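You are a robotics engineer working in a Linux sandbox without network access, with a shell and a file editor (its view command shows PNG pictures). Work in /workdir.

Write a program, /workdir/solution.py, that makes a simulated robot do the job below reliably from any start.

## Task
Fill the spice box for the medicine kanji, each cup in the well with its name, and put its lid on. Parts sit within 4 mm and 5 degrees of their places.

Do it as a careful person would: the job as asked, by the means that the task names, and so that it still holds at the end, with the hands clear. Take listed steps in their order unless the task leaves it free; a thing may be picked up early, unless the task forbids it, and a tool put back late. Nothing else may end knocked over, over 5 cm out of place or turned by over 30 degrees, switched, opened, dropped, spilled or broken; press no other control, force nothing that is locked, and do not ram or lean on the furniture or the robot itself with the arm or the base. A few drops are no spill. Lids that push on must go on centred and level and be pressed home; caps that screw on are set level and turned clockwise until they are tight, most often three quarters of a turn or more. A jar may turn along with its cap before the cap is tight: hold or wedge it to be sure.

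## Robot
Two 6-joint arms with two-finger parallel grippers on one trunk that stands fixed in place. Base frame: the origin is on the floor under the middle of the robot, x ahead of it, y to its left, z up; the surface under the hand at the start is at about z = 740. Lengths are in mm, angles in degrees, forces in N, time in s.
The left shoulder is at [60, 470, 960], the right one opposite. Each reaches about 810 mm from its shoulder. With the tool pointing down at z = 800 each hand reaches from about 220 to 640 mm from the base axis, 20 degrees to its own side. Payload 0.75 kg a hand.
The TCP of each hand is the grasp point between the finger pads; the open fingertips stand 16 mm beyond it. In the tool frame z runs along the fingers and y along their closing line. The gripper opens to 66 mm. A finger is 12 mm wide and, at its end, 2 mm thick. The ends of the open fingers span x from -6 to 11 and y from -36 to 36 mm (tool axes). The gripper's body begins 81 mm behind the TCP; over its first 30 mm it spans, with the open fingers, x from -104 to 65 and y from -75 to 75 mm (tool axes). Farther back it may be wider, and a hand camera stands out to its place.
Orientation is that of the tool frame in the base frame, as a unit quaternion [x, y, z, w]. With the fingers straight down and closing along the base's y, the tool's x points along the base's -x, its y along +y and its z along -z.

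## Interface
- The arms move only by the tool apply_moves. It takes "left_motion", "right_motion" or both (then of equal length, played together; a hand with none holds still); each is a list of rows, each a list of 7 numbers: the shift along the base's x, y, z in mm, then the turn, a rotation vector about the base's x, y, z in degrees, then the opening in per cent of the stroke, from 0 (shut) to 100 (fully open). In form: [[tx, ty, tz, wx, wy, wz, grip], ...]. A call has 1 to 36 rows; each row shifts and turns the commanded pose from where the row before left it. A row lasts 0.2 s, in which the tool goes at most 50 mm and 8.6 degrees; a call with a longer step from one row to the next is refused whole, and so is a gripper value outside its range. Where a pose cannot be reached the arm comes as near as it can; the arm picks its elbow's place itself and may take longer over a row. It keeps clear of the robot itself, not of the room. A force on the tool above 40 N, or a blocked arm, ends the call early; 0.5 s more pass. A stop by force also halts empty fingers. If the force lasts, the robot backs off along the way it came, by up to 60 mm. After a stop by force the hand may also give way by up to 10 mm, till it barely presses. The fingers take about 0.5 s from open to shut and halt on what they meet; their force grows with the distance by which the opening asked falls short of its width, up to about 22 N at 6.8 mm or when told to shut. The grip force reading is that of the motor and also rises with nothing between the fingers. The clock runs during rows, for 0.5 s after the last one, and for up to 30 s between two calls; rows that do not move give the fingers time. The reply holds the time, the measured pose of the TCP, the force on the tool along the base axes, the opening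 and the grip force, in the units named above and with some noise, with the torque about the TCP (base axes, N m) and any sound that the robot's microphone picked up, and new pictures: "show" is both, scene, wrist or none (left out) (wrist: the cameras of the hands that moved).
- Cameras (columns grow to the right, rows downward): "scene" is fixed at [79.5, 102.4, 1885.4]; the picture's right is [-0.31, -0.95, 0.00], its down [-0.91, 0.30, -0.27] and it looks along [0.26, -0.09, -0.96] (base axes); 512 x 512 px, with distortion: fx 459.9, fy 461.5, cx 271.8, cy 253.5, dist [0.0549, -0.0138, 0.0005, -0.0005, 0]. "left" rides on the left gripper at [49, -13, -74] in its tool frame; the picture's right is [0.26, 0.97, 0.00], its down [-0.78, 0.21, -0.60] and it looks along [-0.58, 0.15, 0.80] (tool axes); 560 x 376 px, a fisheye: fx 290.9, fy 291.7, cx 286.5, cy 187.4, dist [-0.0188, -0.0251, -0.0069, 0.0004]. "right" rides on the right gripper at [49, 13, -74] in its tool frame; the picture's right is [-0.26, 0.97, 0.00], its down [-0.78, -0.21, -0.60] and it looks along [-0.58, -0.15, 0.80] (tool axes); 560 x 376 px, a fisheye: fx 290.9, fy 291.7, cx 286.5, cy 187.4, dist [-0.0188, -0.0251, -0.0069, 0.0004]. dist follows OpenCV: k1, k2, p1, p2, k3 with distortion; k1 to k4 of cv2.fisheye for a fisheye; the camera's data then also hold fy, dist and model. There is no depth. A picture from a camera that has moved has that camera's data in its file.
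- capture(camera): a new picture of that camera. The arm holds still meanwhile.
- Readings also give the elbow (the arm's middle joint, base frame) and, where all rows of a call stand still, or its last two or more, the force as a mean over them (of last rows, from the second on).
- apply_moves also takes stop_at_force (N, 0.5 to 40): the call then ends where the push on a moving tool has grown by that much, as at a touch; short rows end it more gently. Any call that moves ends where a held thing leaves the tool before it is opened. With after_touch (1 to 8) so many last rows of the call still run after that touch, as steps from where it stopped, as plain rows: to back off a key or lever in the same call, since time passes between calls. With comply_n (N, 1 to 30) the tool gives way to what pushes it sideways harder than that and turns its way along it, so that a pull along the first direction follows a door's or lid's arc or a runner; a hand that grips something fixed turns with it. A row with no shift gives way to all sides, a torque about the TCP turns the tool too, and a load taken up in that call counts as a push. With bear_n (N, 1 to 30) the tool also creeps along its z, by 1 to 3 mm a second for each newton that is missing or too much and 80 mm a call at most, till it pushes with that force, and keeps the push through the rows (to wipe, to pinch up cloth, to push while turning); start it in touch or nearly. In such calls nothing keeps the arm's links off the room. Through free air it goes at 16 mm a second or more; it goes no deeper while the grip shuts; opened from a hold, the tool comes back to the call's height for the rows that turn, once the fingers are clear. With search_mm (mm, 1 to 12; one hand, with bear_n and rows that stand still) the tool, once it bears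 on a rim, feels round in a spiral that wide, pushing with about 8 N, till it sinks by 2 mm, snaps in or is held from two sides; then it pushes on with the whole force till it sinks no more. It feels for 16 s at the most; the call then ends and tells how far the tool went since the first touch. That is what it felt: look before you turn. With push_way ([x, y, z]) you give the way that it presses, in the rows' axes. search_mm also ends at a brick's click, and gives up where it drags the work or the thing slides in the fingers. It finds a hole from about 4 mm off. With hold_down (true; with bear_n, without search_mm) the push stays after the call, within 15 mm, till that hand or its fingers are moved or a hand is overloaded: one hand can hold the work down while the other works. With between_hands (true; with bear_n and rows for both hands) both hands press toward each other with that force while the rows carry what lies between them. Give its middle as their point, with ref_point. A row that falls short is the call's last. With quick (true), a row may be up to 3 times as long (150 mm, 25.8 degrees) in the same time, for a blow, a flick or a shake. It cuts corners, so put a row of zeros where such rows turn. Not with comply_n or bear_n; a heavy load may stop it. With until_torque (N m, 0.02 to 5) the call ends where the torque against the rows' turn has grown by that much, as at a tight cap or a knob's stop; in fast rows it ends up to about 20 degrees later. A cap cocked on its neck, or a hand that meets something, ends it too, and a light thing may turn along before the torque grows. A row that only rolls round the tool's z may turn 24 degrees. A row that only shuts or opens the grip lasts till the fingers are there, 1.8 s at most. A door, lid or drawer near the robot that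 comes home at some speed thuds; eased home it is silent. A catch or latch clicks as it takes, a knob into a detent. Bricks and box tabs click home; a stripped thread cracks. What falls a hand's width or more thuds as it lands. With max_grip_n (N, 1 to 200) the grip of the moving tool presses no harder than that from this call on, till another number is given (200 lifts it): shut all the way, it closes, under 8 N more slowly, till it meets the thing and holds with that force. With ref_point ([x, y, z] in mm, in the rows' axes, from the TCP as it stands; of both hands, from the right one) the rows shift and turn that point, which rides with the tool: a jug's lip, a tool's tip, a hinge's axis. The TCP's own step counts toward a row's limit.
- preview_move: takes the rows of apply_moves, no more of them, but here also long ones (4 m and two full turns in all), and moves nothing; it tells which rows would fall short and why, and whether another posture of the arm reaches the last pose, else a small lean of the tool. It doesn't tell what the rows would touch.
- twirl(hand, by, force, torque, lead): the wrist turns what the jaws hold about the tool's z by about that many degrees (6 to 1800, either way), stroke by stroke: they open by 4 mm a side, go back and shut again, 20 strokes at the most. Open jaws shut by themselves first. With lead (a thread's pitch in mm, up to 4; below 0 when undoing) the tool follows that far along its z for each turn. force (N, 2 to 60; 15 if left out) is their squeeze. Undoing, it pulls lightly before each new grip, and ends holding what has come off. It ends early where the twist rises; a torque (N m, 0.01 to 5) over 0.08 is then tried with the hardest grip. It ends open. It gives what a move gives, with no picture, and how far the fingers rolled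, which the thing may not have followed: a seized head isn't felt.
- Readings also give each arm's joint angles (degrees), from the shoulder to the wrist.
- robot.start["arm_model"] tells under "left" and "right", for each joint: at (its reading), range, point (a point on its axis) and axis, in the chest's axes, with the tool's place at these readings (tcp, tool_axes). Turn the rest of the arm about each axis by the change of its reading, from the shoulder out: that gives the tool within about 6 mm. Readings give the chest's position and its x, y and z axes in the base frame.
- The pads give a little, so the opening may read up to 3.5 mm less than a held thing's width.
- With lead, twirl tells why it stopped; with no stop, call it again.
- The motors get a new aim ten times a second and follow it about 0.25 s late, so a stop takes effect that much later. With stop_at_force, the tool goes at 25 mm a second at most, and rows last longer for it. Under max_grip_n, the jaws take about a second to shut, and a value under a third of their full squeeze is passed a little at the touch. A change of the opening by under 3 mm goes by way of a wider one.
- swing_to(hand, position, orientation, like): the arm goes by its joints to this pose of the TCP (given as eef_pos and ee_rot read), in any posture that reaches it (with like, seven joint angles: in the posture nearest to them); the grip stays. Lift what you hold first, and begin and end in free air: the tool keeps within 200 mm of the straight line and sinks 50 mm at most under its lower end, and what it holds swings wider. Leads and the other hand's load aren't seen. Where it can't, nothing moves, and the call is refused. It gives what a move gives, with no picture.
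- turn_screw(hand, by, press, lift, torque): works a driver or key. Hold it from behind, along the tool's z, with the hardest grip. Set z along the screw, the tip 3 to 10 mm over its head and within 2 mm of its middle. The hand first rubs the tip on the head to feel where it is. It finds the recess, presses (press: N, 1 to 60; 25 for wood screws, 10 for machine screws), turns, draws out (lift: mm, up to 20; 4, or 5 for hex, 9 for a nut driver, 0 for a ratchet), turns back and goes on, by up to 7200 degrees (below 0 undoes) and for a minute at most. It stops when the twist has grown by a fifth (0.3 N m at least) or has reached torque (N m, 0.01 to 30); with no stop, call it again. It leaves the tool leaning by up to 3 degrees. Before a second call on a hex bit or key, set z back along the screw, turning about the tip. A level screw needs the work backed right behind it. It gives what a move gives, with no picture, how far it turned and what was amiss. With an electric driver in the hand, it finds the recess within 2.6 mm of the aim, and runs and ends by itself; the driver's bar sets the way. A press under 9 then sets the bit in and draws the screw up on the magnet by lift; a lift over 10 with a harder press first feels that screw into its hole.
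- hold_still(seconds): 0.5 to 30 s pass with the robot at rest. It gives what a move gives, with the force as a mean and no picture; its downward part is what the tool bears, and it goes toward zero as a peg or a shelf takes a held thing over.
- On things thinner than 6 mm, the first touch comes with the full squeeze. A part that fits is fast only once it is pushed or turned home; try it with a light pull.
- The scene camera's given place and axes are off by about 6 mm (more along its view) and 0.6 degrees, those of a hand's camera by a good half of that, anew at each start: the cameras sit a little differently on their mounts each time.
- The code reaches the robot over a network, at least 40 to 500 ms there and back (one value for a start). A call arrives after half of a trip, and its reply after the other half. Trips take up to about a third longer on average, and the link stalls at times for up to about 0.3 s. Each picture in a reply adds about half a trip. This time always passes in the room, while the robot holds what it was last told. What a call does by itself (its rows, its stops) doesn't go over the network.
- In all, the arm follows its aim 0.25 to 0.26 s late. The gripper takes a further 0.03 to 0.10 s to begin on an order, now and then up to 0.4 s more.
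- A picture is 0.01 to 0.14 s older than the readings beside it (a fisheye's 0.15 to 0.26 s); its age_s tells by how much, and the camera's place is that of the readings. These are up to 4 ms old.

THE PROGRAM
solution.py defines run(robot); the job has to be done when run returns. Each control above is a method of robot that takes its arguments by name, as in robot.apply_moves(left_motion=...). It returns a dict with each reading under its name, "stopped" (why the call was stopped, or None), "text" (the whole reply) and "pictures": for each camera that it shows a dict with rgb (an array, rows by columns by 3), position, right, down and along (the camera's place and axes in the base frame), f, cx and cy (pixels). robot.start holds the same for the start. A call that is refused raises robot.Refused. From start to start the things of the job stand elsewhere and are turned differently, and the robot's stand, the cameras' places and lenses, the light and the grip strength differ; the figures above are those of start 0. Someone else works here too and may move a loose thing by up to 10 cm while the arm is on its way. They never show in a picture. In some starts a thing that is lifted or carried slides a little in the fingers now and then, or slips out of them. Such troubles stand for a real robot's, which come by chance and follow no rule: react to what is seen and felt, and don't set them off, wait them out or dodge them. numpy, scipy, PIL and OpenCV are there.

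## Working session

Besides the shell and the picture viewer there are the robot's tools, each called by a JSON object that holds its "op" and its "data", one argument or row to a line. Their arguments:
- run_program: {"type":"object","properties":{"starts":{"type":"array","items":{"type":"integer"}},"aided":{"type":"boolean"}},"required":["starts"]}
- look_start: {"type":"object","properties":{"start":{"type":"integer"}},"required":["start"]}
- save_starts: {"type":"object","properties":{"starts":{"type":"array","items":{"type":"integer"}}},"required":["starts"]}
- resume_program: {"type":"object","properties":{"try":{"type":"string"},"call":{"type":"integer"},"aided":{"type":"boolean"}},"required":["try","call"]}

Start 0 reads:
t: 0.0
left_eef_pos: [324.8, 139.4, 1007.4]
left_ee_rot: [0.003, 1.0, 0.008, -0.007]
left_contact_force: [0.1, 0.3, 0.3]
left_torque: [0.0, 0.0, -0.02]
left_width: 66.0
left_finger_force: 0.0
left_joint angles: [51.3, 13.8, 0.0, 81.9, 0.1, 85.5, 51.0]
left_elbow: [139.9, 369.9, 1237.3]
right_eef_pos: [368.1, -197.2, 990.9]
right_ee_rot: [-0.001, 1.0, -0.008, -0.008]
right_contact_force: [-0.5, -0.4, -0.1]
right_torque: [0.02, 0.0, 0.01]
right_width: 66.3
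right_finger_force: 0.1
right_joint angles: [41.5, 11.9, 0.0, 87.8, 0.0, 81.6, 41.4]
right_elbow: [150.6, -389.9, 1242.0]
chest position: [-0.1, 0.1, 960.0]
chest axes: [[1.0, 0.0, 0.0], [0.0, 1.0, 0.0], [0.0, 0.0, 1.0]]
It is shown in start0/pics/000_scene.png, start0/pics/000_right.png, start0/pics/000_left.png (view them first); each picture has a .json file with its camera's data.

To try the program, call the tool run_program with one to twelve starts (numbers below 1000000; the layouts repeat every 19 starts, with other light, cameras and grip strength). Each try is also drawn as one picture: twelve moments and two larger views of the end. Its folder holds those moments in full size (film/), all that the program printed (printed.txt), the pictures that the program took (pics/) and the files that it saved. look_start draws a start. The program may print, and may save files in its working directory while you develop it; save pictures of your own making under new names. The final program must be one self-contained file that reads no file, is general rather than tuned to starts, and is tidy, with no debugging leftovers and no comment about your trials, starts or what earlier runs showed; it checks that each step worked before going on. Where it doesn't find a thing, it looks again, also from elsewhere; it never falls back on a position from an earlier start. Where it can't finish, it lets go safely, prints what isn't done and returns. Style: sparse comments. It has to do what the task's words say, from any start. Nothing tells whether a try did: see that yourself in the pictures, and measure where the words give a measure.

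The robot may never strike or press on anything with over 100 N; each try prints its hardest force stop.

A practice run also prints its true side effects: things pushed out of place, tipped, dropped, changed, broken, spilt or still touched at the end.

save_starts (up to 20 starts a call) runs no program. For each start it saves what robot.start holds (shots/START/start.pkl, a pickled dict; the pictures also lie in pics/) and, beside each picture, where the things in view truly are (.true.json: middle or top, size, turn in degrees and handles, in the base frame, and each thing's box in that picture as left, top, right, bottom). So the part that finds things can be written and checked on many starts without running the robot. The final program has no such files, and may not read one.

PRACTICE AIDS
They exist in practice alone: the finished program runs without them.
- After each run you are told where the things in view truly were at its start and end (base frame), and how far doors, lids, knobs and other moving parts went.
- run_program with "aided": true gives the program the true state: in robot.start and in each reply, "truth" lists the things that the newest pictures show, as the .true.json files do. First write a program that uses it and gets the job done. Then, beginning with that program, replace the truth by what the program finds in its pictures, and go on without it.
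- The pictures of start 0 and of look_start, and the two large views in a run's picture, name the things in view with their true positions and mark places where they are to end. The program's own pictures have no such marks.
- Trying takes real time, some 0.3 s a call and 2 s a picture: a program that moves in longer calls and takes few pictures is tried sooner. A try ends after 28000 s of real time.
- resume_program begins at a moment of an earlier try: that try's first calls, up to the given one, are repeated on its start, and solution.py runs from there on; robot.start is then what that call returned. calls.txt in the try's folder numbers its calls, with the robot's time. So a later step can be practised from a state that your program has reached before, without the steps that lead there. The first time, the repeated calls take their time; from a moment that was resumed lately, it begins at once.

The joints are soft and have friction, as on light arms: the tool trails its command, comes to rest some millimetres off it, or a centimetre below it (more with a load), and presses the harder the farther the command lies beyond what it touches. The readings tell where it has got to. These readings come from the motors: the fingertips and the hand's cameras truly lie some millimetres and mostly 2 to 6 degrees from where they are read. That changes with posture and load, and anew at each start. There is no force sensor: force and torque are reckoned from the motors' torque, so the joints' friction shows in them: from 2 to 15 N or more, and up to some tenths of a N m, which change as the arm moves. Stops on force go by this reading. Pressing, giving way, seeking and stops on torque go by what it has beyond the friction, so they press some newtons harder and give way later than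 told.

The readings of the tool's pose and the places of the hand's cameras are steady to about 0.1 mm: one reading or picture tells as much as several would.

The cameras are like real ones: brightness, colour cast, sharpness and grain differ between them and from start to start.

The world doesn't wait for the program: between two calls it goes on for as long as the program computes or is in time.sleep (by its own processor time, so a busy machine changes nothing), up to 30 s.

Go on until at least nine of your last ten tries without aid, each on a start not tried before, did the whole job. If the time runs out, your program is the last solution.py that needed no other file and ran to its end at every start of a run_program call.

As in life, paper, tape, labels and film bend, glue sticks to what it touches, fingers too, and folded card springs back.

```bash
cd /workdir; ls -laR . | head -50; cat start0/pics/*.json; nproc; free -g; python3 -c "import cv2, scipy, numpy, PIL; print(cv2.__version__, scipy.__version__, numpy.__version__, PIL.__version__)"; pip list 2>/dev/null; fc-list | head -30
```

```text
.:
total 16
drwxr-xr-x  4 agent agent 4096 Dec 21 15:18 .
drwxr-xr-x 22 root  root  4096 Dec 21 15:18 ..
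drwxr-xr-x  2 agent agent 4096 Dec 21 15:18 pics
drwxr-xr-x  3 agent agent 4096 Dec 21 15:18 start0

./pics:
total 8
drwxr-xr-x 2 agent agent 4096 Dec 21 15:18 .
drwxr-xr-x 4 agent agent 4096 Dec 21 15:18 ..

./start0:
total 12
drwxr-xr-x 3 agent agent 4096 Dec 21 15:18 .
drwxr-xr-x 4 agent agent 4096 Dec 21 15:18 ..
drwxr-xr-x 2 agent agent 4096 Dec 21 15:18 pics

./start0/pics:
total 968
drwxr-xr-x 2 agent agent   4096 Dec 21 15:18 .
drwxr-xr-x 3 agent agent   4096 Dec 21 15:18 ..
-rw-r--r-- 1 agent agent    272 Jan  1  1970 000_left.json
-rw-r--r-- 1 agent agent 293383 Jan  1  1970 000_left.png
-rw-r--r-- 1 agent agent    276 Jan  1  1970 000_right.json
-rw-r--r-- 1 agent agent 310605 Jan  1  1970 000_right.png
-rw-r--r-- 1 agent agent    270 Jan  1  1970 000_scene.json
-rw-r--r-- 1 agent agent 362150 Jan  1  1970 000_scene.png
{"position": [278.4, 125.1, 1082.1], "right": [-0.2507, 0.9679, 0.0194], "down": [0.7851, 0.1916, 0.589], "along": [0.5664, 0.1629, -0.8079], "f": 290.9, "cx": 286.5, "cy": 187.4, "fy": 291.7, "dist": [-0.0188, -0.0251, -0.0069, 0.0004], "model": "fisheye", "age_s": 0.21}{"position": [320.8, -184.1, 1065.7], "right": [0.2536, 0.9671, -0.0192], "down": [0.7857, -0.1944, 0.5872], "along": [0.5642, -0.164, -0.8093], "f": 290.9, "cx": 286.5, "cy": 187.4, "fy": 291.7, "dist": [-0.0188, -0.0251, -0.0069, 0.0004], "model": "fisheye", "age_s": 0.189}{"position": [79.5, 102.4, 1885.4], "right": [-0.3119, -0.9501, 0.0], "down": [-0.9139, 0.3, -0.2737], "along": [0.26, -0.0854, -0.9618], "f": 459.9, "cx": 271.8, "cy": 253.5, "fy": 461.5, "dist": [0.0549, -0.0138, 0.0005, -0.0005, 0], "model": "radial", "age_s": 0.032}2
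               total        used        free      shared  buff/cache   available
Mem:               3           0           3           0           0           3
Swap:              0           0           0
4.12.0 1.16.1 2.3.5 12.3.0bash: fc-list: command not found
```

View /workdir/start0/pics/000_scene.png

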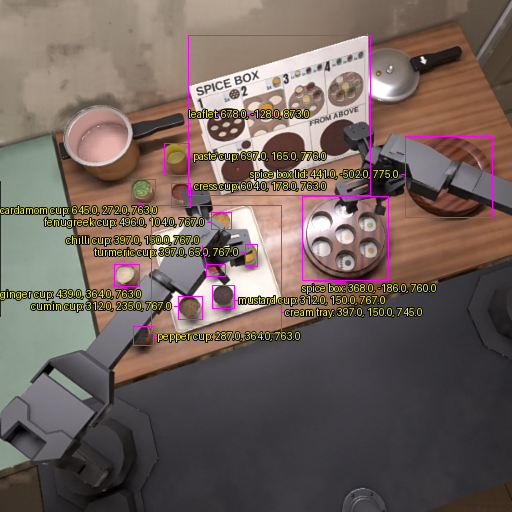

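View /workdir/start0/pics/000_right.png

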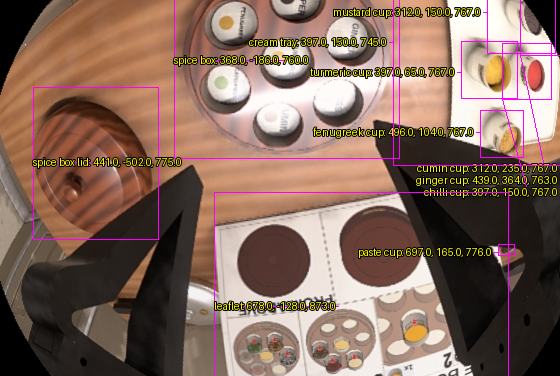

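View /workdir/start0/pics/000_left.png

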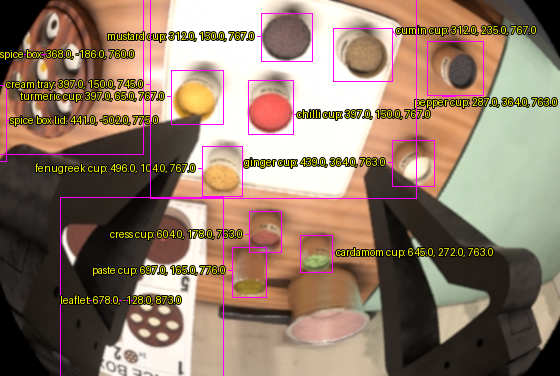

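{"op": "save_starts", "data": {
  "starts": [0,1,2,3,4,5,6,7,8,9,10,11,12,13,14,15,16,17,18]
}}

```text
shots/0: start.pkl, pics/000_scene.true.json, pics/000_right.true.json, pics/000_left.true.json
shots/1: start.pkl, pics/000_scene.true.json, pics/000_right.true.json, pics/000_left.true.json
shots/2: start.pkl, pics/000_scene.true.json, pics/000_right.true.json, pics/000_left.true.json
shots/3: start.pkl, pics/000_scene.true.json, pics/000_right.true.json, pics/000_left.true.json
shots/4: start.pkl, pics/000_scene.true.json, pics/000_right.true.json, pics/000_left.true.json
shots/5: start.pkl, pics/000_scene.true.json, pics/000_right.true.json, pics/000_left.true.json
shots/6: start.pkl, pics/000_scene.true.json, pics/000_right.true.json, pics/000_left.true.json
shots/7: start.pkl, pics/000_scene.true.json, pics/000_right.true.json, pics/000_left.true.json
shots/8: start.pkl, pics/000_scene.true.json, pics/000_right.true.json, pics/000_left.true.json
shots/9: start.pkl, pics/000_scene.true.json, pics/000_right.true.json, pics/000_left.true.json
shots/10: start.pkl, pics/000_scene.true.json, pics/000_right.true.json, pics/000_left.true.json
shots/11: start.pkl, pics/000_scene.true.json, pics/000_right.true.json, pics/000_left.true.json
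shots/12: start.pkl, pics/000_scene.true.json, pics/000_right.true.json, pics/000_left.true.json
shots/13: start.pkl, pics/000_scene.true.json, pics/000_right.true.json, pics/000_left.true.json
shots/14: start.pkl, pics/000_scene.true.json, pics/000_right.true.json, pics/000_left.true.json
shots/15: start.pkl, pics/000_scene.true.json, pics/000_right.true.json, pics/000_left.true.json
shots/16: start.pkl, pics/000_scene.true.json, pics/000_right.true.json, pics/000_left.true.json
shots/17: start.pkl, pics/000_scene.true.json, pics/000_right.true.json, pics/000_left.true.json
shots/18: start.pkl, pics/000_scene.true.json, pics/000_right.true.json, pics/000_left.true.json
```

```bash
cd /workdir; ls -R shots/0; cat shots/0/pics/000_scene.true.json; python3 -c "
import pickle,pprint
s=pickle.load(open('shots/0/start.pkl','rb'))
for k,v in s.items():
    if k=='pictures':
        for c,p in v.items():
            print(c,{a:(b if a!='rgb' else b.shape) for a,b in p.items()})
    else: print(k,repr(v))
"
```

```text
shots/0:
pics
start.pkl

shots/0/pics:
000_left.json
000_left.png
000_left.true.json
000_right.json
000_right.png
000_right.true.json
000_scene.json
000_scene.png
000_scene.true.json
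{"time_s": 0.0, "things": [{"name": "spice box", "centre": [368.0, -186.0, 760.0], "size": [216.0, 216.0, 40.0], "yaw": -19.0, "tilt": 0, "foot_top_z": [740.0, 780.0], "box": [302, 196, 388, 280]}, {"name": "turmeric cup", "centre": [397.0, 65.0, 767.0], "size": [49.0, 49.0, 46.0], "yaw": -93.0, "tilt": 0, "foot_top_z": [744.0, 790.0], "box": [245, 244, 257, 266]}, {"name": "cumin cup", "centre": [312.0, 235.0, 767.0], "size": [49.0, 49.0, 46.0], "yaw": -100.0, "tilt": 0, "foot_top_z": [744.0, 790.0], "box": [178, 296, 202, 319]}, {"name": "cress cup", "centre": [604.0, 178.0, 763.0], "size": [49.0, 49.0, 46.0], "yaw": -104.0, "tilt": 0, "foot_top_z": [740.0, 786.0], "box": [171, 183, 190, 207]}, {"name": "ginger cup", "centre": [439.0, 364.0, 763.0], "size": [49.0, 49.0, 46.0], "yaw": -151.0, "tilt": 0, "foot_top_z": [740.0, 786.0], "box": [114, 264, 139, 286]}, {"name": "pepper cup", "centre": [287.0, 364.0, 763.0], "size": [49.0, 49.0, 46.0], "yaw": 148.0, "tilt": 0, "foot_top_z": [740.0, 786.0], "box": [133, 326, 153, 345]}, {"name": "fenugreek cup", "centre": [496.0, 104.0, 767.0], "size": [49.0, 49.0, 46.0], "yaw": 29.0, "tilt": 0, "foot_top_z": [744.0, 790.0], "box": [211, 212, 231, 229]}, {"name": "cardamom cup", "centre": [645.0, 272.0, 763.0], "size": [49.0, 49.0, 46.0], "yaw": 6.0, "tilt": 0, "foot_top_z": [740.0, 786.0], "box": [131, 179, 155, 203]}, {"name": "spice box lid", "centre": [441.0, -502.0, 775.0], "size": [216.0, 216.0, 71.0], "yaw": -70.0, "tilt": 0, "foot_top_z": [740.0, 811.0], "box": [405, 136, 492, 217]}, {"name": "mustard cup", "centre": [312.0, 150.0, 767.0], "size": [49.0, 49.0, 46.0], "yaw": -93.0, "tilt": 0, "foot_top_z": [744.0, 790.0], "box": [212, 285, 234, 308]}, {"name": "chilli cup", "centre": [397.0, 150.0, 767.0], "size": [49.0,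 49.0, 46.0], "yaw": -100.0, "tilt": 0, "foot_top_z": [744.0, 790.0], "box": [206, 264, 225, 276]}, {"name": "cream tray", "centre": [397.0, 150.0, 745.0], "size": [270.0, 270.0, 11.0], "yaw": -90.0, "tilt": 0, "foot_top_z": [740.0, 751.0], "box": [151, 205, 281, 333]}, {"name": "leaflet", "centre": [678.0, -128.0, 873.0], "size": [420.0, 193.0, 265.0], "yaw": -89.0, "tilt": 0, "foot_top_z": [740.0, 1005.0], "box": [188, 35, 370, 195]}, {"name": "paste cup", "centre": [697.0, 165.0, 776.0], "size": [56.0, 56.0, 72.0], "yaw": -90.0, "tilt": 0, "foot_top_z": [740.0, 812.0], "box": [164, 143, 189, 175]}]}stopped None
text 't: 0.0\nleft_eef_pos: [324.8, 139.4, 1007.4]\nleft_ee_rot: [0.003, 1.0, 0.008, -0.007]\nleft_contact_force: [0.1, 0.3, 0.3]\nleft_torque: [0.0, 0.0, -0.02]\nleft_width: 66.0\nleft_finger_force: 0.0\nleft_joint angles: [51.3, 13.8, 0.0, 81.9, 0.1, 85.5, 51.0]\nleft_elbow: [139.9, 369.9, 1237.3]\nright_eef_pos: [368.1, -197.2, 990.9]\nright_ee_rot: [-0.001, 1.0, -0.008, -0.008]\nright_contact_force: [-0.5, -0.4, -0.1]\nright_torque: [0.02, 0.0, 0.01]\nright_width: 66.3\nright_finger_force: 0.1\nright_joint angles: [41.5, 11.9, 0.0, 87.8, 0.0, 81.6, 41.4]\nright_elbow: [150.6, -389.9, 1242.0]\nchest position: [-0.1, 0.1, 960.0]\nchest axes: [[1.0, 0.0, 0.0], [0.0, 1.0, 0.0], [0.0, 0.0, 1.0]]'
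t 0.0
left_eef_pos [324.8, 139.4, 1007.4]
left_ee_rot [0.003, 1.0, 0.008, -0.007]
left_contact_force [0.1, 0.3, 0.3]
left_torque [0.0, 0.0, -0.02]
left_width 66.0
left_finger_force 0.0
left_joint angles [51.3, 13.8, 0.0, 81.9, 0.1, 85.5, 51.0]
left_elbow [139.9, 369.9, 1237.3]
right_eef_pos [368.1, -197.2, 990.9]
right_ee_rot [-0.001, 1.0, -0.008, -0.008]
right_contact_force [-0.5, -0.4, -0.1]
right_torque [0.02, 0.0, 0.01]
right_width 66.3
right_finger_force 0.1
right_joint angles [41.5, 11.9, 0.0, 87.8, 0.0, 81.6, 41.4]
right_elbow [150.6, -389.9, 1242.0]
chest position [-0.1, 0.1, 960.0]
chest axes [[1.0, 0.0, 0.0], [0.0, 1.0, 0.0], [0.0, 0.0, 1.0]]
scene {'position': array([  79.5,  102.4, 1885.4]), 'right': array([-0.3119, -0.9501,  0.    ]), 'down': array([-0.9139,  0.3   , -0.2737]), 'along': array([ 0.26  , -0.0854, -0.9618]), 'f': 459.9, 'cx': 271.8, 'cy': 253.5, 'fy': 461.5, 'dist': array([ 0.0549, -0.0138,  0.0005, -0.0005,  0.    ]), 'model': 'radial', 'age_s': 0.032, 'rgb': (512, 512, 3)}
right {'position': array([ 320.8, -184.1, 1065.7]), 'right': array([ 0.2536,  0.9671, -0.0192]), 'down': array([ 0.7857, -0.1944,  0.5872]), 'along': array([ 0.5642, -0.164 , -0.8093]), 'f': 290.9, 'cx': 286.5, 'cy': 187.4, 'fy': 291.7, 'dist': array([-0.0188, -0.0251, -0.0069,  0.0004]), 'model': 'fisheye', 'age_s': 0.189, 'rgb': (376, 560, 3)}
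left {'position': array([ 278.4,  125.1, 1082.1]), 'right': array([-0.2507,  0.9679,  0.0194]), 'down': array([0.7851, 0.1916, 0.589 ]), 'along': array([ 0.5664,  0.1629, -0.8079]), 'f': 290.9, 'cx': 286.5, 'cy': 187.4, 'fy': 291.7, 'dist': array([-0.0188, -0.0251, -0.0069,  0.0004]), 'model': 'fisheye', 'age_s': 0.21, 'rgb': (376, 560, 3)}
arm_model {'left': {'at': [51.3, 13.81, 0.0, 81.93, 0.05, 85.52, 50.98], 'range': [[-175.0, 175.0], [-104.0, 70.0], [0.0, 0.0], [2.0, 178.0], [-175.0, 175.0], [-105.0, 126.0], [-175.0, 175.0]], 'point': [[60.0, 470.0, -48.1], [60.0, 470.0, 0.0], [60.0, 470.0, 0.0], [140.9, 369.0, 277.1], [265.4, 213.7, 257.1], [327.6, 136.0, 247.1], [326.1, 137.8, 142.4]], 'axis': [[0.0, 0.0, -1.0], [0.7804, 0.6253, 0.0], [0.0, 0.0, 0.0], [0.7804, 0.6253, 0.0], [-0.6222, 0.7765, 0.1], [0.7803, 0.6254, -0.0009], [0.0144, -0.0165, 0.9998]], 'slides': [False, False, False, False, False, False, False], 'tcp': [324.8, 139.3, 47.4], 'tool_axes': [[-0.9999, 0.0046, 0.0137], [0.0048, 0.9999, 0.0164], [-0.0136, 0.0165, -0.9998]]}, 'right': {'at': [41.55, 11.92, 0.0, 87.79, -0.03, 81.59, 41.36], 'range': [[-175.0, 175.0], [-104.0, 70.0], [0.0, 0.0], [2.0, 178.0], [-175.0, 175.0], [-105.0, 126.0], [-175.0, 175.0]], 'point': [[60.0, -470.0, -48.0], [60.0, -470.0, 0.0], [60.0, -470.0, 0.0], [150.0, -390.2, 281.2], [297.5, -259.5, 247.5], [371.3, -194.1, 230.6], [369.5, -195.7, 125.9]], 'axis': [[0.0, 0.0, 1.0], [-0.6633, 0.7484, 0.0], [0.0, 0.0, 0.0], [-0.6633, 0.7484, 0.0], [0.7377, 0.6538, -0.1687], [-0.6633, 0.7483, -0.0005], [-0.0166, -0.0154, -0.9997]], 'slides': [False, False, False, False, False, False, False], 'tcp': [368.0, -197.2, 30.9], 'tool_axes': [[-0.9999, -0.0025, 0.0159], [-0.0028, 0.9999, -0.0153], [-0.0158, -0.0154, -0.9998]]}}
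```

```bash
cd /workdir; mkdir -p v; python3 -c "
import pickle,cv2,numpy as np,json
ims=[]
for i in range(19):
    s=pickle.load(open(f'shots/{i}/start.pkl','rb'))
    im=s['scene']['rgb'][:,:,::-1].copy()
    cv2.putText(im,str(i),(5,25),0,0.9,(0,255,255),2)
    ims.append(im)
ims.append(ims[0]*0)
for k in range(0,20,6):
    a=ims[k:k+6]
    while len(a)<6:a.append(ims[0]*0)
    cv2.imwrite(f'v/sc{k}.png',np.vstack([np.hstack(a[:3]),np.hstack(a[3:])]))
for i in range(19):
    th={}
    for c in ['scene','left','right']:
        for t in json.load(open(f'shots/{i}/pics/000_{c}.true.json'))['things']: th[t['name']]=t
    print(i,'; '.join(f\"{n} {int(t['centre'][0])},{int(t['centre'][1])},{int(t['foot_top_z'][0])} y{int(t['yaw'])} s{int(t['size'][0])}x{int(t['size'][2])}\" for n,t in sorted(th.items())))
"
```

```text
Traceback (most recent call last):
  File "<string>", line 6, in <module>
    im=s['scene']['rgb'][:,:,::-1].copy()
       ~^^^^^^^^^
KeyError: 'scene'
```

View /workdir/v/sc0.png

```text
The path /workdir/v/sc0.png does not exist. Please provide a valid path.
```

```bash
cd /workdir; mkdir -p v; python3 -c "
import pickle,cv2,numpy as np,json
ims=[]
for i in range(19):
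    s=pickle.load(open(f'shots/{i}/start.pkl','rb'))
    im=s['pictures']['scene']['rgb'][:,:,::-1].copy()
    cv2.putText(im,str(i),(5,25),0,0.9,(0,255,255),2)
    ims.append(im)
ims.append(ims[0]*0)
for k in range(0,20,6):
    a=ims[k:k+6]
    while len(a)<6:a.append(ims[0]*0)
    cv2.imwrite(f'v/sc{k}.png',np.vstack([np.hstack(a[:3]),np.hstack(a[3:])]))
for i in range(19):
    th={}
    for c in ['scene','left','right']:
        for t in json.load(open(f'shots/{i}/pics/000_{c}.true.json'))['things']: th[t['name']]=t
    print(i,'; '.join(f\"{n} {int(t['centre'][0])},{int(t['centre'][1])},{int(t['foot_top_z'][0])} y{int(t['yaw'])} s{int(t['size'][0])}x{int(t['size'][2])}\" for n,t in sorted(th.items())))
"
```

```text
0 cardamom cup 645,272,740 y6 s49x46; chilli cup 397,150,744 y-100 s49x46; cream tray 397,150,740 y-90 s270x11; cress cup 604,178,740 y-104 s49x46; cumin cup 312,235,744 y-100 s49x46; fenugreek cup 496,104,744 y29 s49x46; ginger cup 439,364,740 y-151 s49x46; leaflet 678,-128,740 y-89 s420x265; mustard cup 312,150,744 y-93 s49x46; paste cup 697,165,740 y-90 s56x72; pepper cup 287,364,740 y148 s49x46; spice box 368,-186,740 y-19 s216x40; spice box lid 441,-502,740 y-70 s216x71; turmeric cup 397,65,744 y-93 s49x46
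1 cardamom cup 624,337,740 y-115 s49x46; chilli cup 397,200,744 y-100 s49x46; cream tray 397,200,740 y-90 s270x11; cress cup 482,200,744 y-79 s49x46; cumin cup 366,290,744 y142 s49x46; fenugreek cup 581,219,740 y172 s49x46; ginger cup 312,115,744 y-86 s49x46; leaflet 670,-98,740 y-90 s420x265; mustard cup 312,200,744 y-93 s49x46; paste cup 697,215,740 y-90 s56x72; pepper cup 501,383,740 y121 s49x46; spice box 417,-83,740 y-100 s216x40; spice box lid 386,-376,740 y-141 s216x71; turmeric cup 397,115,744 y-93 s49x46
2 cardamom cup 463,312,744 y-83 s49x46; chilli cup 456,227,744 y-104 s49x46; cream tray 456,227,740 y-94 s270x11; cress cup 466,432,740 y-56 s49x46; cumin cup 378,319,744 y-104 s49x46; fenugreek cup 627,317,740 y-14 s49x46; ginger cup 365,149,744 y-90 s49x46; leaflet 738,-14,740 y-89 s420x265; mustard cup 372,234,744 y-97 s49x46; pepper cup 547,212,744 y176 s49x46; spice box 449,-64,740 y176 s216x40; spice box lid 471,-346,740 y35 s216x71; turmeric cup 450,143,744 y-97 s49x46
3 cardamom cup 402,437,740 y-9 s49x46; chilli cup 387,231,744 y-105 s49x46; cream tray 387,231,740 y-95 s270x11; cress cup 590,388,740 y121 s49x46; cumin cup 414,335,744 y62 s49x46; fenugreek cup 475,252,744 y-39 s49x46; ginger cup 295,153,744 y-91 s49x46; leaflet 682,-20,740 y-92 s420x265; mustard cup 302,237,744 y-98 s49x46; pepper cup 612,254,740 y108 s49x46; spice box 418,-58,740 y95 s216x40; spice box lid 401,-375,740 y20 s216x71; turmeric cup 293,307,744 y-8 s49x46
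4 cardamom cup 631,472,740 y-159 s49x46; chilli cup 390,235,744 y-97 s49x46; cream tray 390,235,740 y-87 s270x11; cress cup 390,317,744 y-53 s49x46; cumin cup 382,443,740 y-59 s49x46; fenugreek cup 609,336,740 y131 s49x46; ginger cup 290,474,740 y-107 s49x46; leaflet 682,-11,740 y-90 s420x265; mustard cup 305,231,744 y-90 s49x46; pepper cup 292,310,744 y134 s49x46; spice box 393,-64,740 y-80 s216x40; spice box lid 420,-378,740 y107 s216x71; turmeric cup 394,150,744 y-90 s49x46
5 cardamom cup 526,309,744 y-114 s49x46; chilli cup 437,239,744 y-104 s49x46; cream tray 437,239,740 y-94 s270x11; cress cup 664,482,740 y155 s49x46; cumin cup 357,329,744 y-104 s49x46; fenugreek cup 640,306,740 y133 s49x46; ginger cup 444,310,744 y106 s49x46; leaflet 730,-22,740 y-87 s420x265; mustard cup 352,244,744 y-97 s49x46; pepper cup 382,452,740 y7 s49x46; spice box 468,-37,740 y-92 s216x40; spice box lid 441,-323,740 y-66 s216x71; turmeric cup 431,154,744 y-97 s49x46
6 cardamom cup 615,336,740 y25 s49x46; chilli cup 388,280,744 y-103 s49x46; cream tray 388,280,740 y-93 s270x11; cress cup 482,483,740 y-146 s49x46; cumin cup 308,369,744 y-103 s49x46; fenugreek cup 453,355,744 y-175 s49x46; ginger cup 278,212,744 y-31 s49x46; leaflet 687,15,740 y-90 s420x265; mustard cup 303,284,744 y-96 s49x46; pepper cup 383,531,740 y24 s49x46; spice box 427,-9,740 y-98 s216x40; spice box lid 480,-324,740 y180 s216x71; turmeric cup 384,195,744 y-96 s49x46
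7 cardamom cup 432,211,744 y-75 s49x46; chilli cup 437,126,744 y-96 s49x46; cream tray 437,126,740 y-86 s270x11; cress cup 327,359,740 y-144 s49x46; cumin cup 356,217,744 y117 s49x46; fenugreek cup 485,38,744 y116 s49x46; ginger cup 337,51,744 y-164 s49x46; mustard cup 352,121,744 y-89 s49x46; pepper cup 505,185,744 y-17 s49x46; spice box 471,-152,740 y-92 s216x40; spice box lid 517,-507,740 y20 s216x71; turmeric cup 518,366,740 y178 s49x46
8 cardamom cup 363,212,744 y-102 s49x46; chilli cup 397,127,744 y-100 s49x46; cream tray 397,127,740 y-90 s270x11; cress cup 605,151,740 y-67 s49x46; cumin cup 292,212,744 y-9 s49x46; fenugreek cup 486,129,744 y-115 s49x46; ginger cup 298,43,744 y40 s49x46; leaflet 677,-139,740 y-93 s420x265; mustard cup 312,127,744 y-93 s49x46; pepper cup 419,296,740 y160 s49x46; spice box 431,-176,740 y92 s216x40; spice box lid 458,-516,740 y-108 s216x71; turmeric cup 397,42,744 y-93 s49x46
9 cardamom cup 505,384,740 y96 s49x46; chilli cup 397,200,744 y-100 s49x46; cream tray 397,200,740 y-90 s270x11; cress cup 482,200,744 y-79 s49x46; cumin cup 406,443,740 y-102 s49x46; fenugreek cup 599,182,740 y-49 s49x46; ginger cup 300,286,744 y-41 s49x46; mustard cup 312,200,744 y-93 s49x46; pepper cup 449,280,744 y61 s49x46; spice box 424,-101,740 y-87 s216x40; spice box lid 430,-420,740 y-110 s216x71; turmeric cup 403,122,744 y-102 s49x46
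10 cardamom cup 466,493,740 y-149 s49x46; chilli cup 432,235,744 y-101 s49x46; cream tray 432,235,740 y-91 s270x11; cress cup 499,324,744 y135 s49x46; cumin cup 627,338,740 y133 s49x46; fenugreek cup 480,156,744 y16 s49x46; ginger cup 399,322,744 y158 s49x46; mustard cup 347,237,744 y-94 s49x46; pepper cup 316,464,740 y-5 s49x46; spice box 478,-60,740 y-108 s216x40; spice box lid 511,-382,740 y-172 s216x71; turmeric cup 636,254,740 y147 s49x46
11 cardamom cup 499,340,744 y133 s49x46; chilli cup 433,240,744 y-102 s49x46; cream tray 433,240,740 y-92 s270x11; cress cup 640,223,740 y19 s49x46; cumin cup 321,428,740 y-148 s49x46; fenugreek cup 514,152,744 y-102 s49x46; ginger cup 344,159,744 y-88 s49x46; leaflet 716,-38,740 y-89 s420x265; mustard cup 348,244,744 y-95 s49x46; pepper cup 509,237,744 y99 s49x46; spice box 464,-64,740 y-98 s216x40; spice box lid 418,-355,740 y-108 s216x71; turmeric cup 429,156,744 y-95 s49x46
12 cardamom cup 487,372,744 y119 s49x46; chilli cup 397,300,744 y-100 s49x46; cream tray 397,300,740 y-90 s270x11; cress cup 531,508,740 y178 s49x46; cumin cup 453,522,740 y-147 s49x46; fenugreek cup 583,393,740 y-179 s49x46; ginger cup 305,390,744 y-88 s49x46; leaflet 691,30,740 y-90 s420x265; mustard cup 312,300,744 y-93 s49x46; pepper cup 414,215,744 y112 s49x46; spice box 411,25,740 y-94 s216x40; spice box lid 421,-286,740 y77 s216x71; turmeric cup 592,303,740 y-68 s49x46
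13 cardamom cup 503,75,744 y60 s49x46; chilli cup 397,150,744 y-100 s49x46; cream tray 397,150,740 y-90 s270x11; cress cup 454,226,744 y1 s49x46; cumin cup 354,225,744 y27 s49x46; fenugreek cup 423,357,740 y179 s49x46; ginger cup 312,65,744 y-86 s49x46; leaflet 683,-119,740 y-91 s420x265; mustard cup 312,150,744 y-93 s49x46; paste cup 697,165,740 y-90 s56x72; pepper cup 303,350,740 y-108 s49x46; spice box 408,-140,740 y-107 s216x40; spice box lid 447,-509,740 y-74 s216x71; turmeric cup 397,65,744 y-93 s49x46
14 cardamom cup 623,243,740 y-22 s49x46; chilli cup 433,229,744 y-101 s49x46; cream tray 433,229,740 y-91 s270x11; cress cup 310,416,740 y-130 s49x46; cumin cup 349,315,744 y-101 s49x46; fenugreek cup 506,130,744 y76 s49x46; ginger cup 346,145,744 y-87 s49x46; leaflet 727,-32,740 y-92 s420x265; mustard cup 348,230,744 y-94 s49x46; pepper cup 638,390,740 y-107 s49x46; spice box 458,-61,740 y-72 s216x40; spice box lid 455,-362,740 y-59 s216x71; turmeric cup 417,158,744 y-176 s49x46
15 cardamom cup 563,379,740 y-33 s49x46; chilli cup 447,150,744 y-100 s49x46; cream tray 447,150,740 y-90 s270x11; cress cup 610,218,740 y-61 s49x46; cumin cup 362,235,744 y-100 s49x46; fenugreek cup 541,128,744 y136 s49x46; ginger cup 362,65,744 y-86 s49x46; leaflet 719,-119,740 y-86 s420x265; mustard cup 362,150,744 y-93 s49x46; pepper cup 400,391,740 y93 s49x46; spice box 415,-138,740 y10 s216x40; spice box lid 449,-409,740 y84 s216x71; turmeric cup 467,81,744 y179 s49x46
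16 cardamom cup 359,276,744 y134 s49x46; chilli cup 397,200,744 y-100 s49x46; cream tray 397,200,740 y-90 s270x11; cress cup 582,220,740 y-17 s49x46; cumin cup 495,398,740 y164 s49x46; fenugreek cup 494,143,744 y109 s49x46; ginger cup 312,115,744 y-86 s49x46; mustard cup 312,200,744 y-93 s49x46; pepper cup 645,349,740 y-117 s49x46; spice box 429,-106,740 y-95 s216x40; spice box lid 435,-471,740 y-72 s216x71; turmeric cup 397,115,744 y-93 s49x46
17 cardamom cup 506,325,744 y16 s49x46; chilli cup 447,250,744 y-100 s49x46; cream tray 447,250,740 y-90 s270x11; cress cup 550,243,744 y-166 s49x46; cumin cup 668,215,740 y66 s49x46; fenugreek cup 532,165,744 y-100 s49x46; ginger cup 364,466,740 y-176 s49x46; leaflet 734,-49,740 y-86 s420x265; mustard cup 362,250,744 y-93 s49x46; pepper cup 614,415,740 y168 s49x46; spice box 478,-12,740 y-91 s216x40; spice box lid 406,-275,740 y-99 s216x71; turmeric cup 447,165,744 y-93 s49x46
18 cardamom cup 382,325,744 y83 s49x46; chilli cup 447,250,744 y-100 s49x46; cream tray 447,250,740 y-90 s270x11; cress cup 535,283,744 y-82 s49x46; cumin cup 634,428,740 y4 s49x46; fenugreek cup 492,151,744 y-77 s49x46; ginger cup 362,165,744 y-86 s49x46; leaflet 724,-30,740 y-93 s420x265; mustard cup 362,250,744 y-93 s49x46; pepper cup 473,463,740 y-82 s49x46; spice box 462,-36,740 y-84 s216x40; spice box lid 527,-389,740 y-4 s216x71; turmeric cup 657,247,740 y-146 s49x46
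```

View /workdir/v/sc0.png

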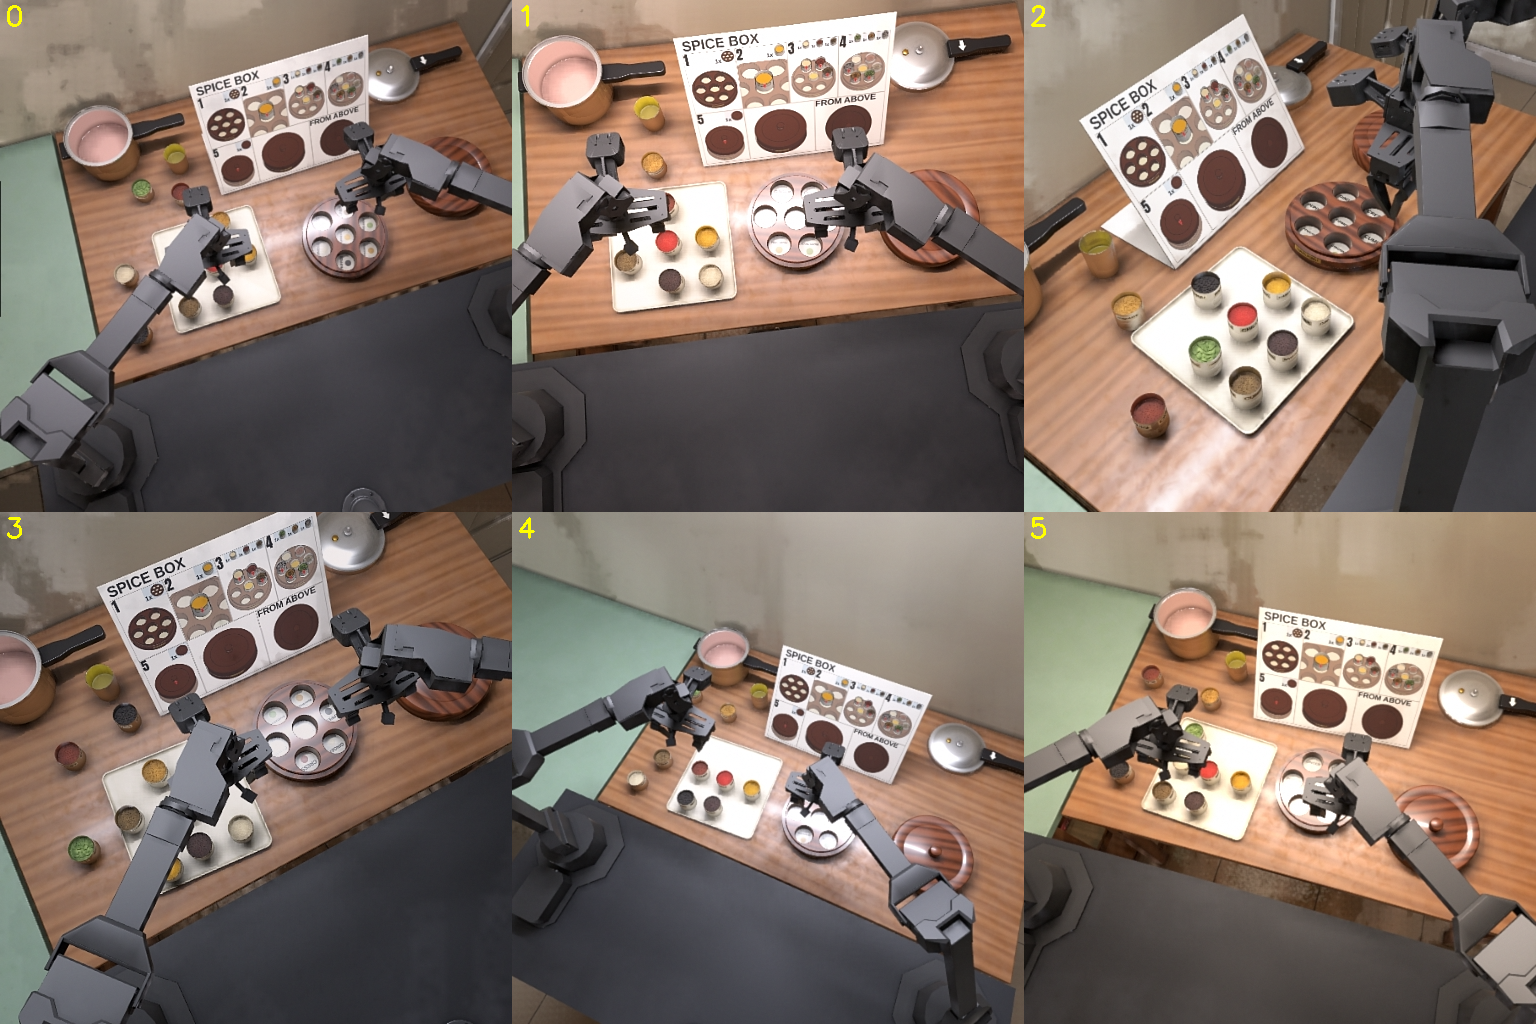

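View /workdir/v/sc6.png

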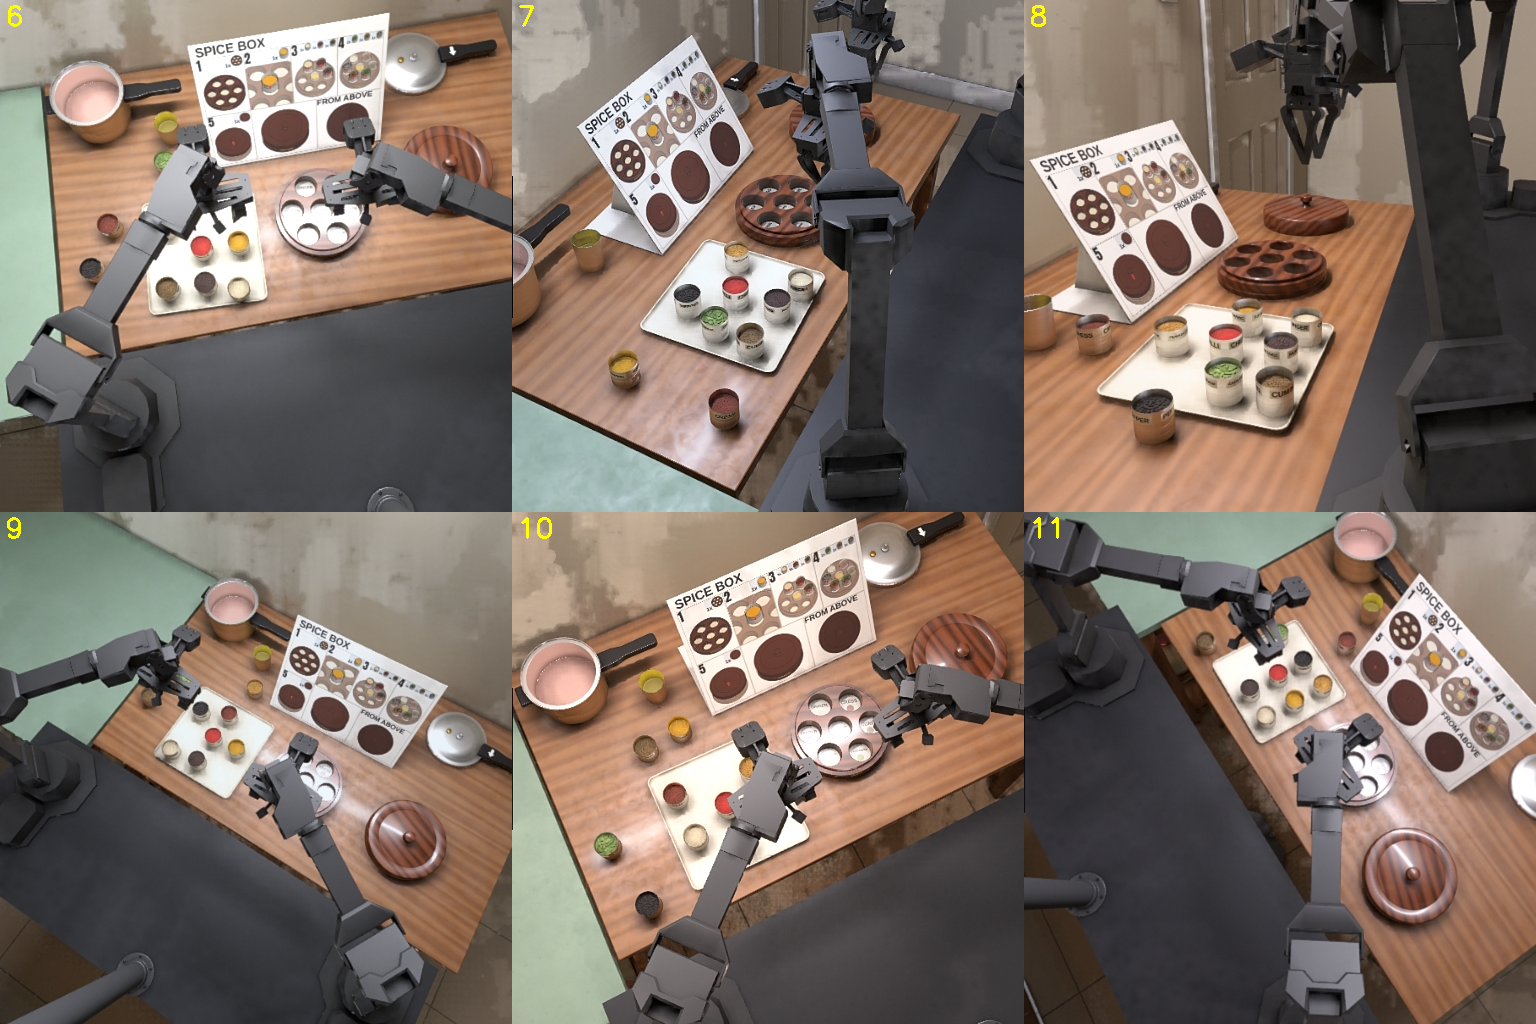

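View /workdir/v/sc12.png

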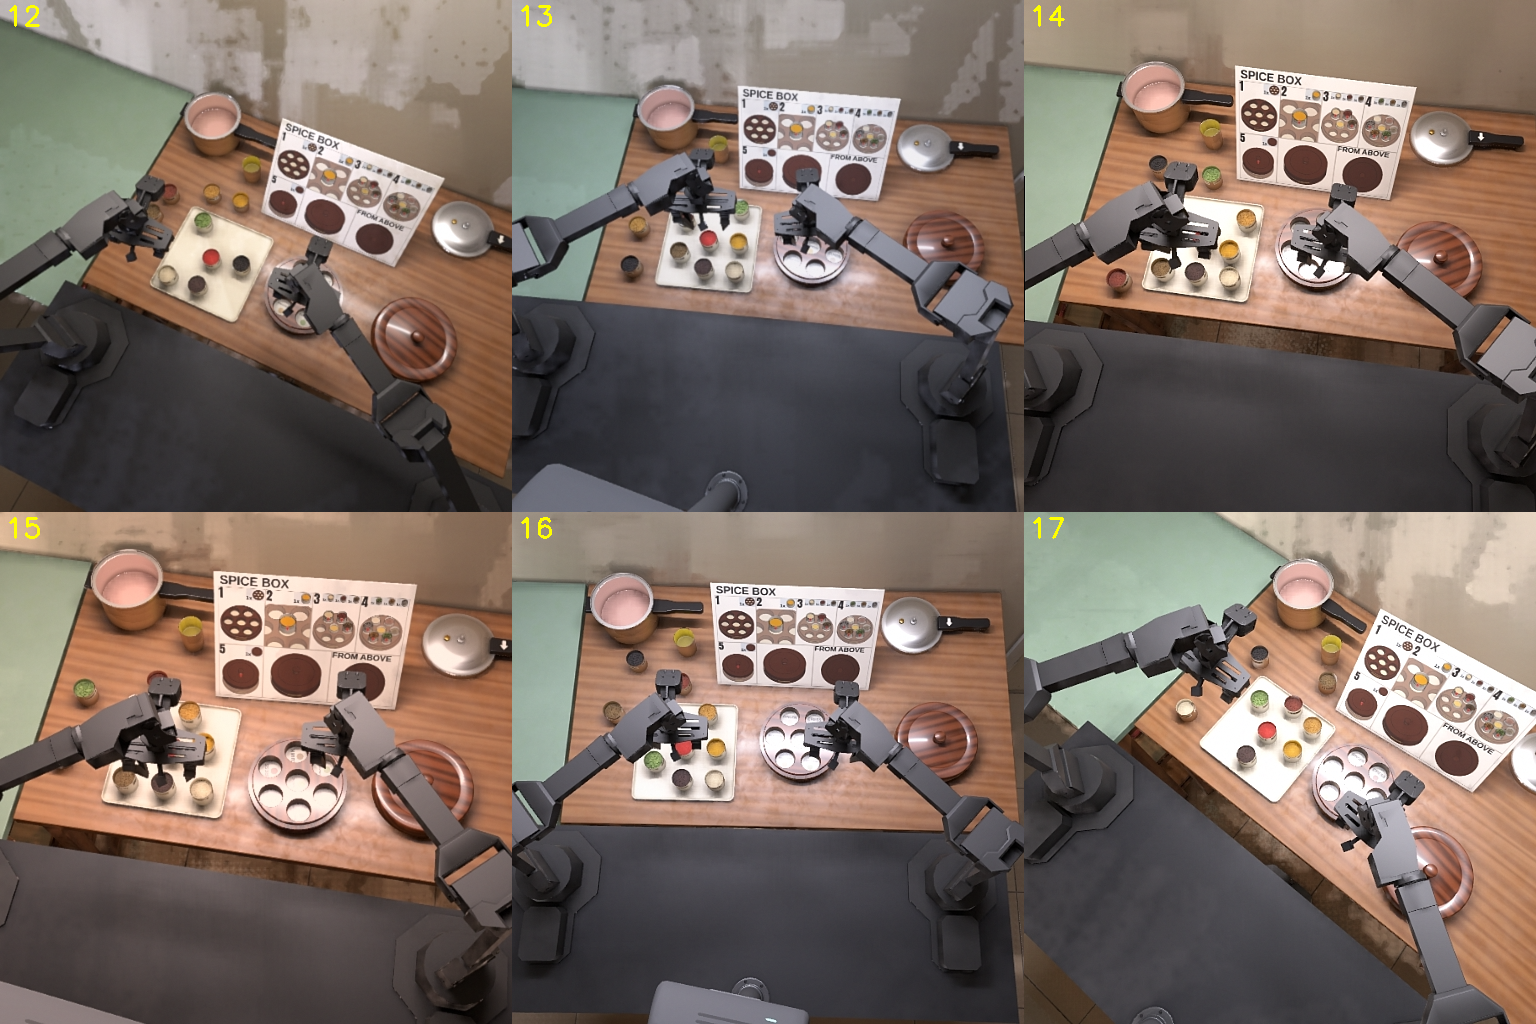

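{"op": "look_start", "data": {
  "start": 2
}}

```text
t: 0.0
left_eef_pos: [265.0, 118.1, 1072.7]
left_ee_rot: [0.001, 1.0, 0.01, -0.005]
left_contact_force: [0.4, -0.2, -1.0]
left_torque: [0.0, 0.04, 0.0]
left_width: 66.1
left_finger_force: 0.1
left_joint angles: [59.8, 10.4, 0.0, 74.2, 0.0, 96.6, 59.6]
left_elbow: [117.1, 372.8, 1242.8]
right_eef_pos: [331.3, -119.4, 1002.5]
right_ee_rot: [-0.002, 1.0, -0.009, -0.007]
right_contact_force: [0.9, -0.6, -0.4]
right_torque: [-0.05, 0.04, 0.0]
right_width: 66.0
right_finger_force: 0.1
right_joint angles: [52.2, 17.9, 0.0, 76.8, 0.1, 86.5, 51.9]
right_elbow: [153.4, -351.8, 1225.2]
chest position: [-0.0, -0.0, 960.0]
chest axes: [[1.0, 0.0, 0.0], [0.0, 1.0, 0.0], [0.0, 0.0, 1.0]]
pictures: runs/002_start2/pics/000_scene.png, runs/002_start2/pics/000_right.png, runs/002_start2/pics/000_left.png
```

View /workdir/runs/002_start2/pics/000_scene.png

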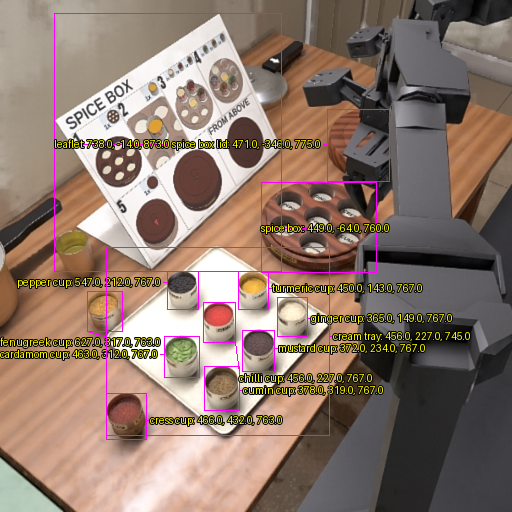

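```bash
cd /workdir; python3 -c "
import pickle,cv2,numpy as np,json
ims=[]
for i in range(19):
    s=pickle.load(open(f'shots/{i}/start.pkl','rb'))
    im=s['pictures']['right']['rgb'][::-1,::-1,::-1].copy()
    cv2.putText(im,str(i),(5,25),0,0.9,(0,255,255),2)
    ims.append(im)
for k in range(0,18,9):
    a=ims[k:k+9]
    cv2.imwrite(f'v/r{k}.png',np.vstack([np.hstack(a[:3]),np.hstack(a[3:6]),np.hstack(a[6:])]))
"
```

```text
(no output)
```

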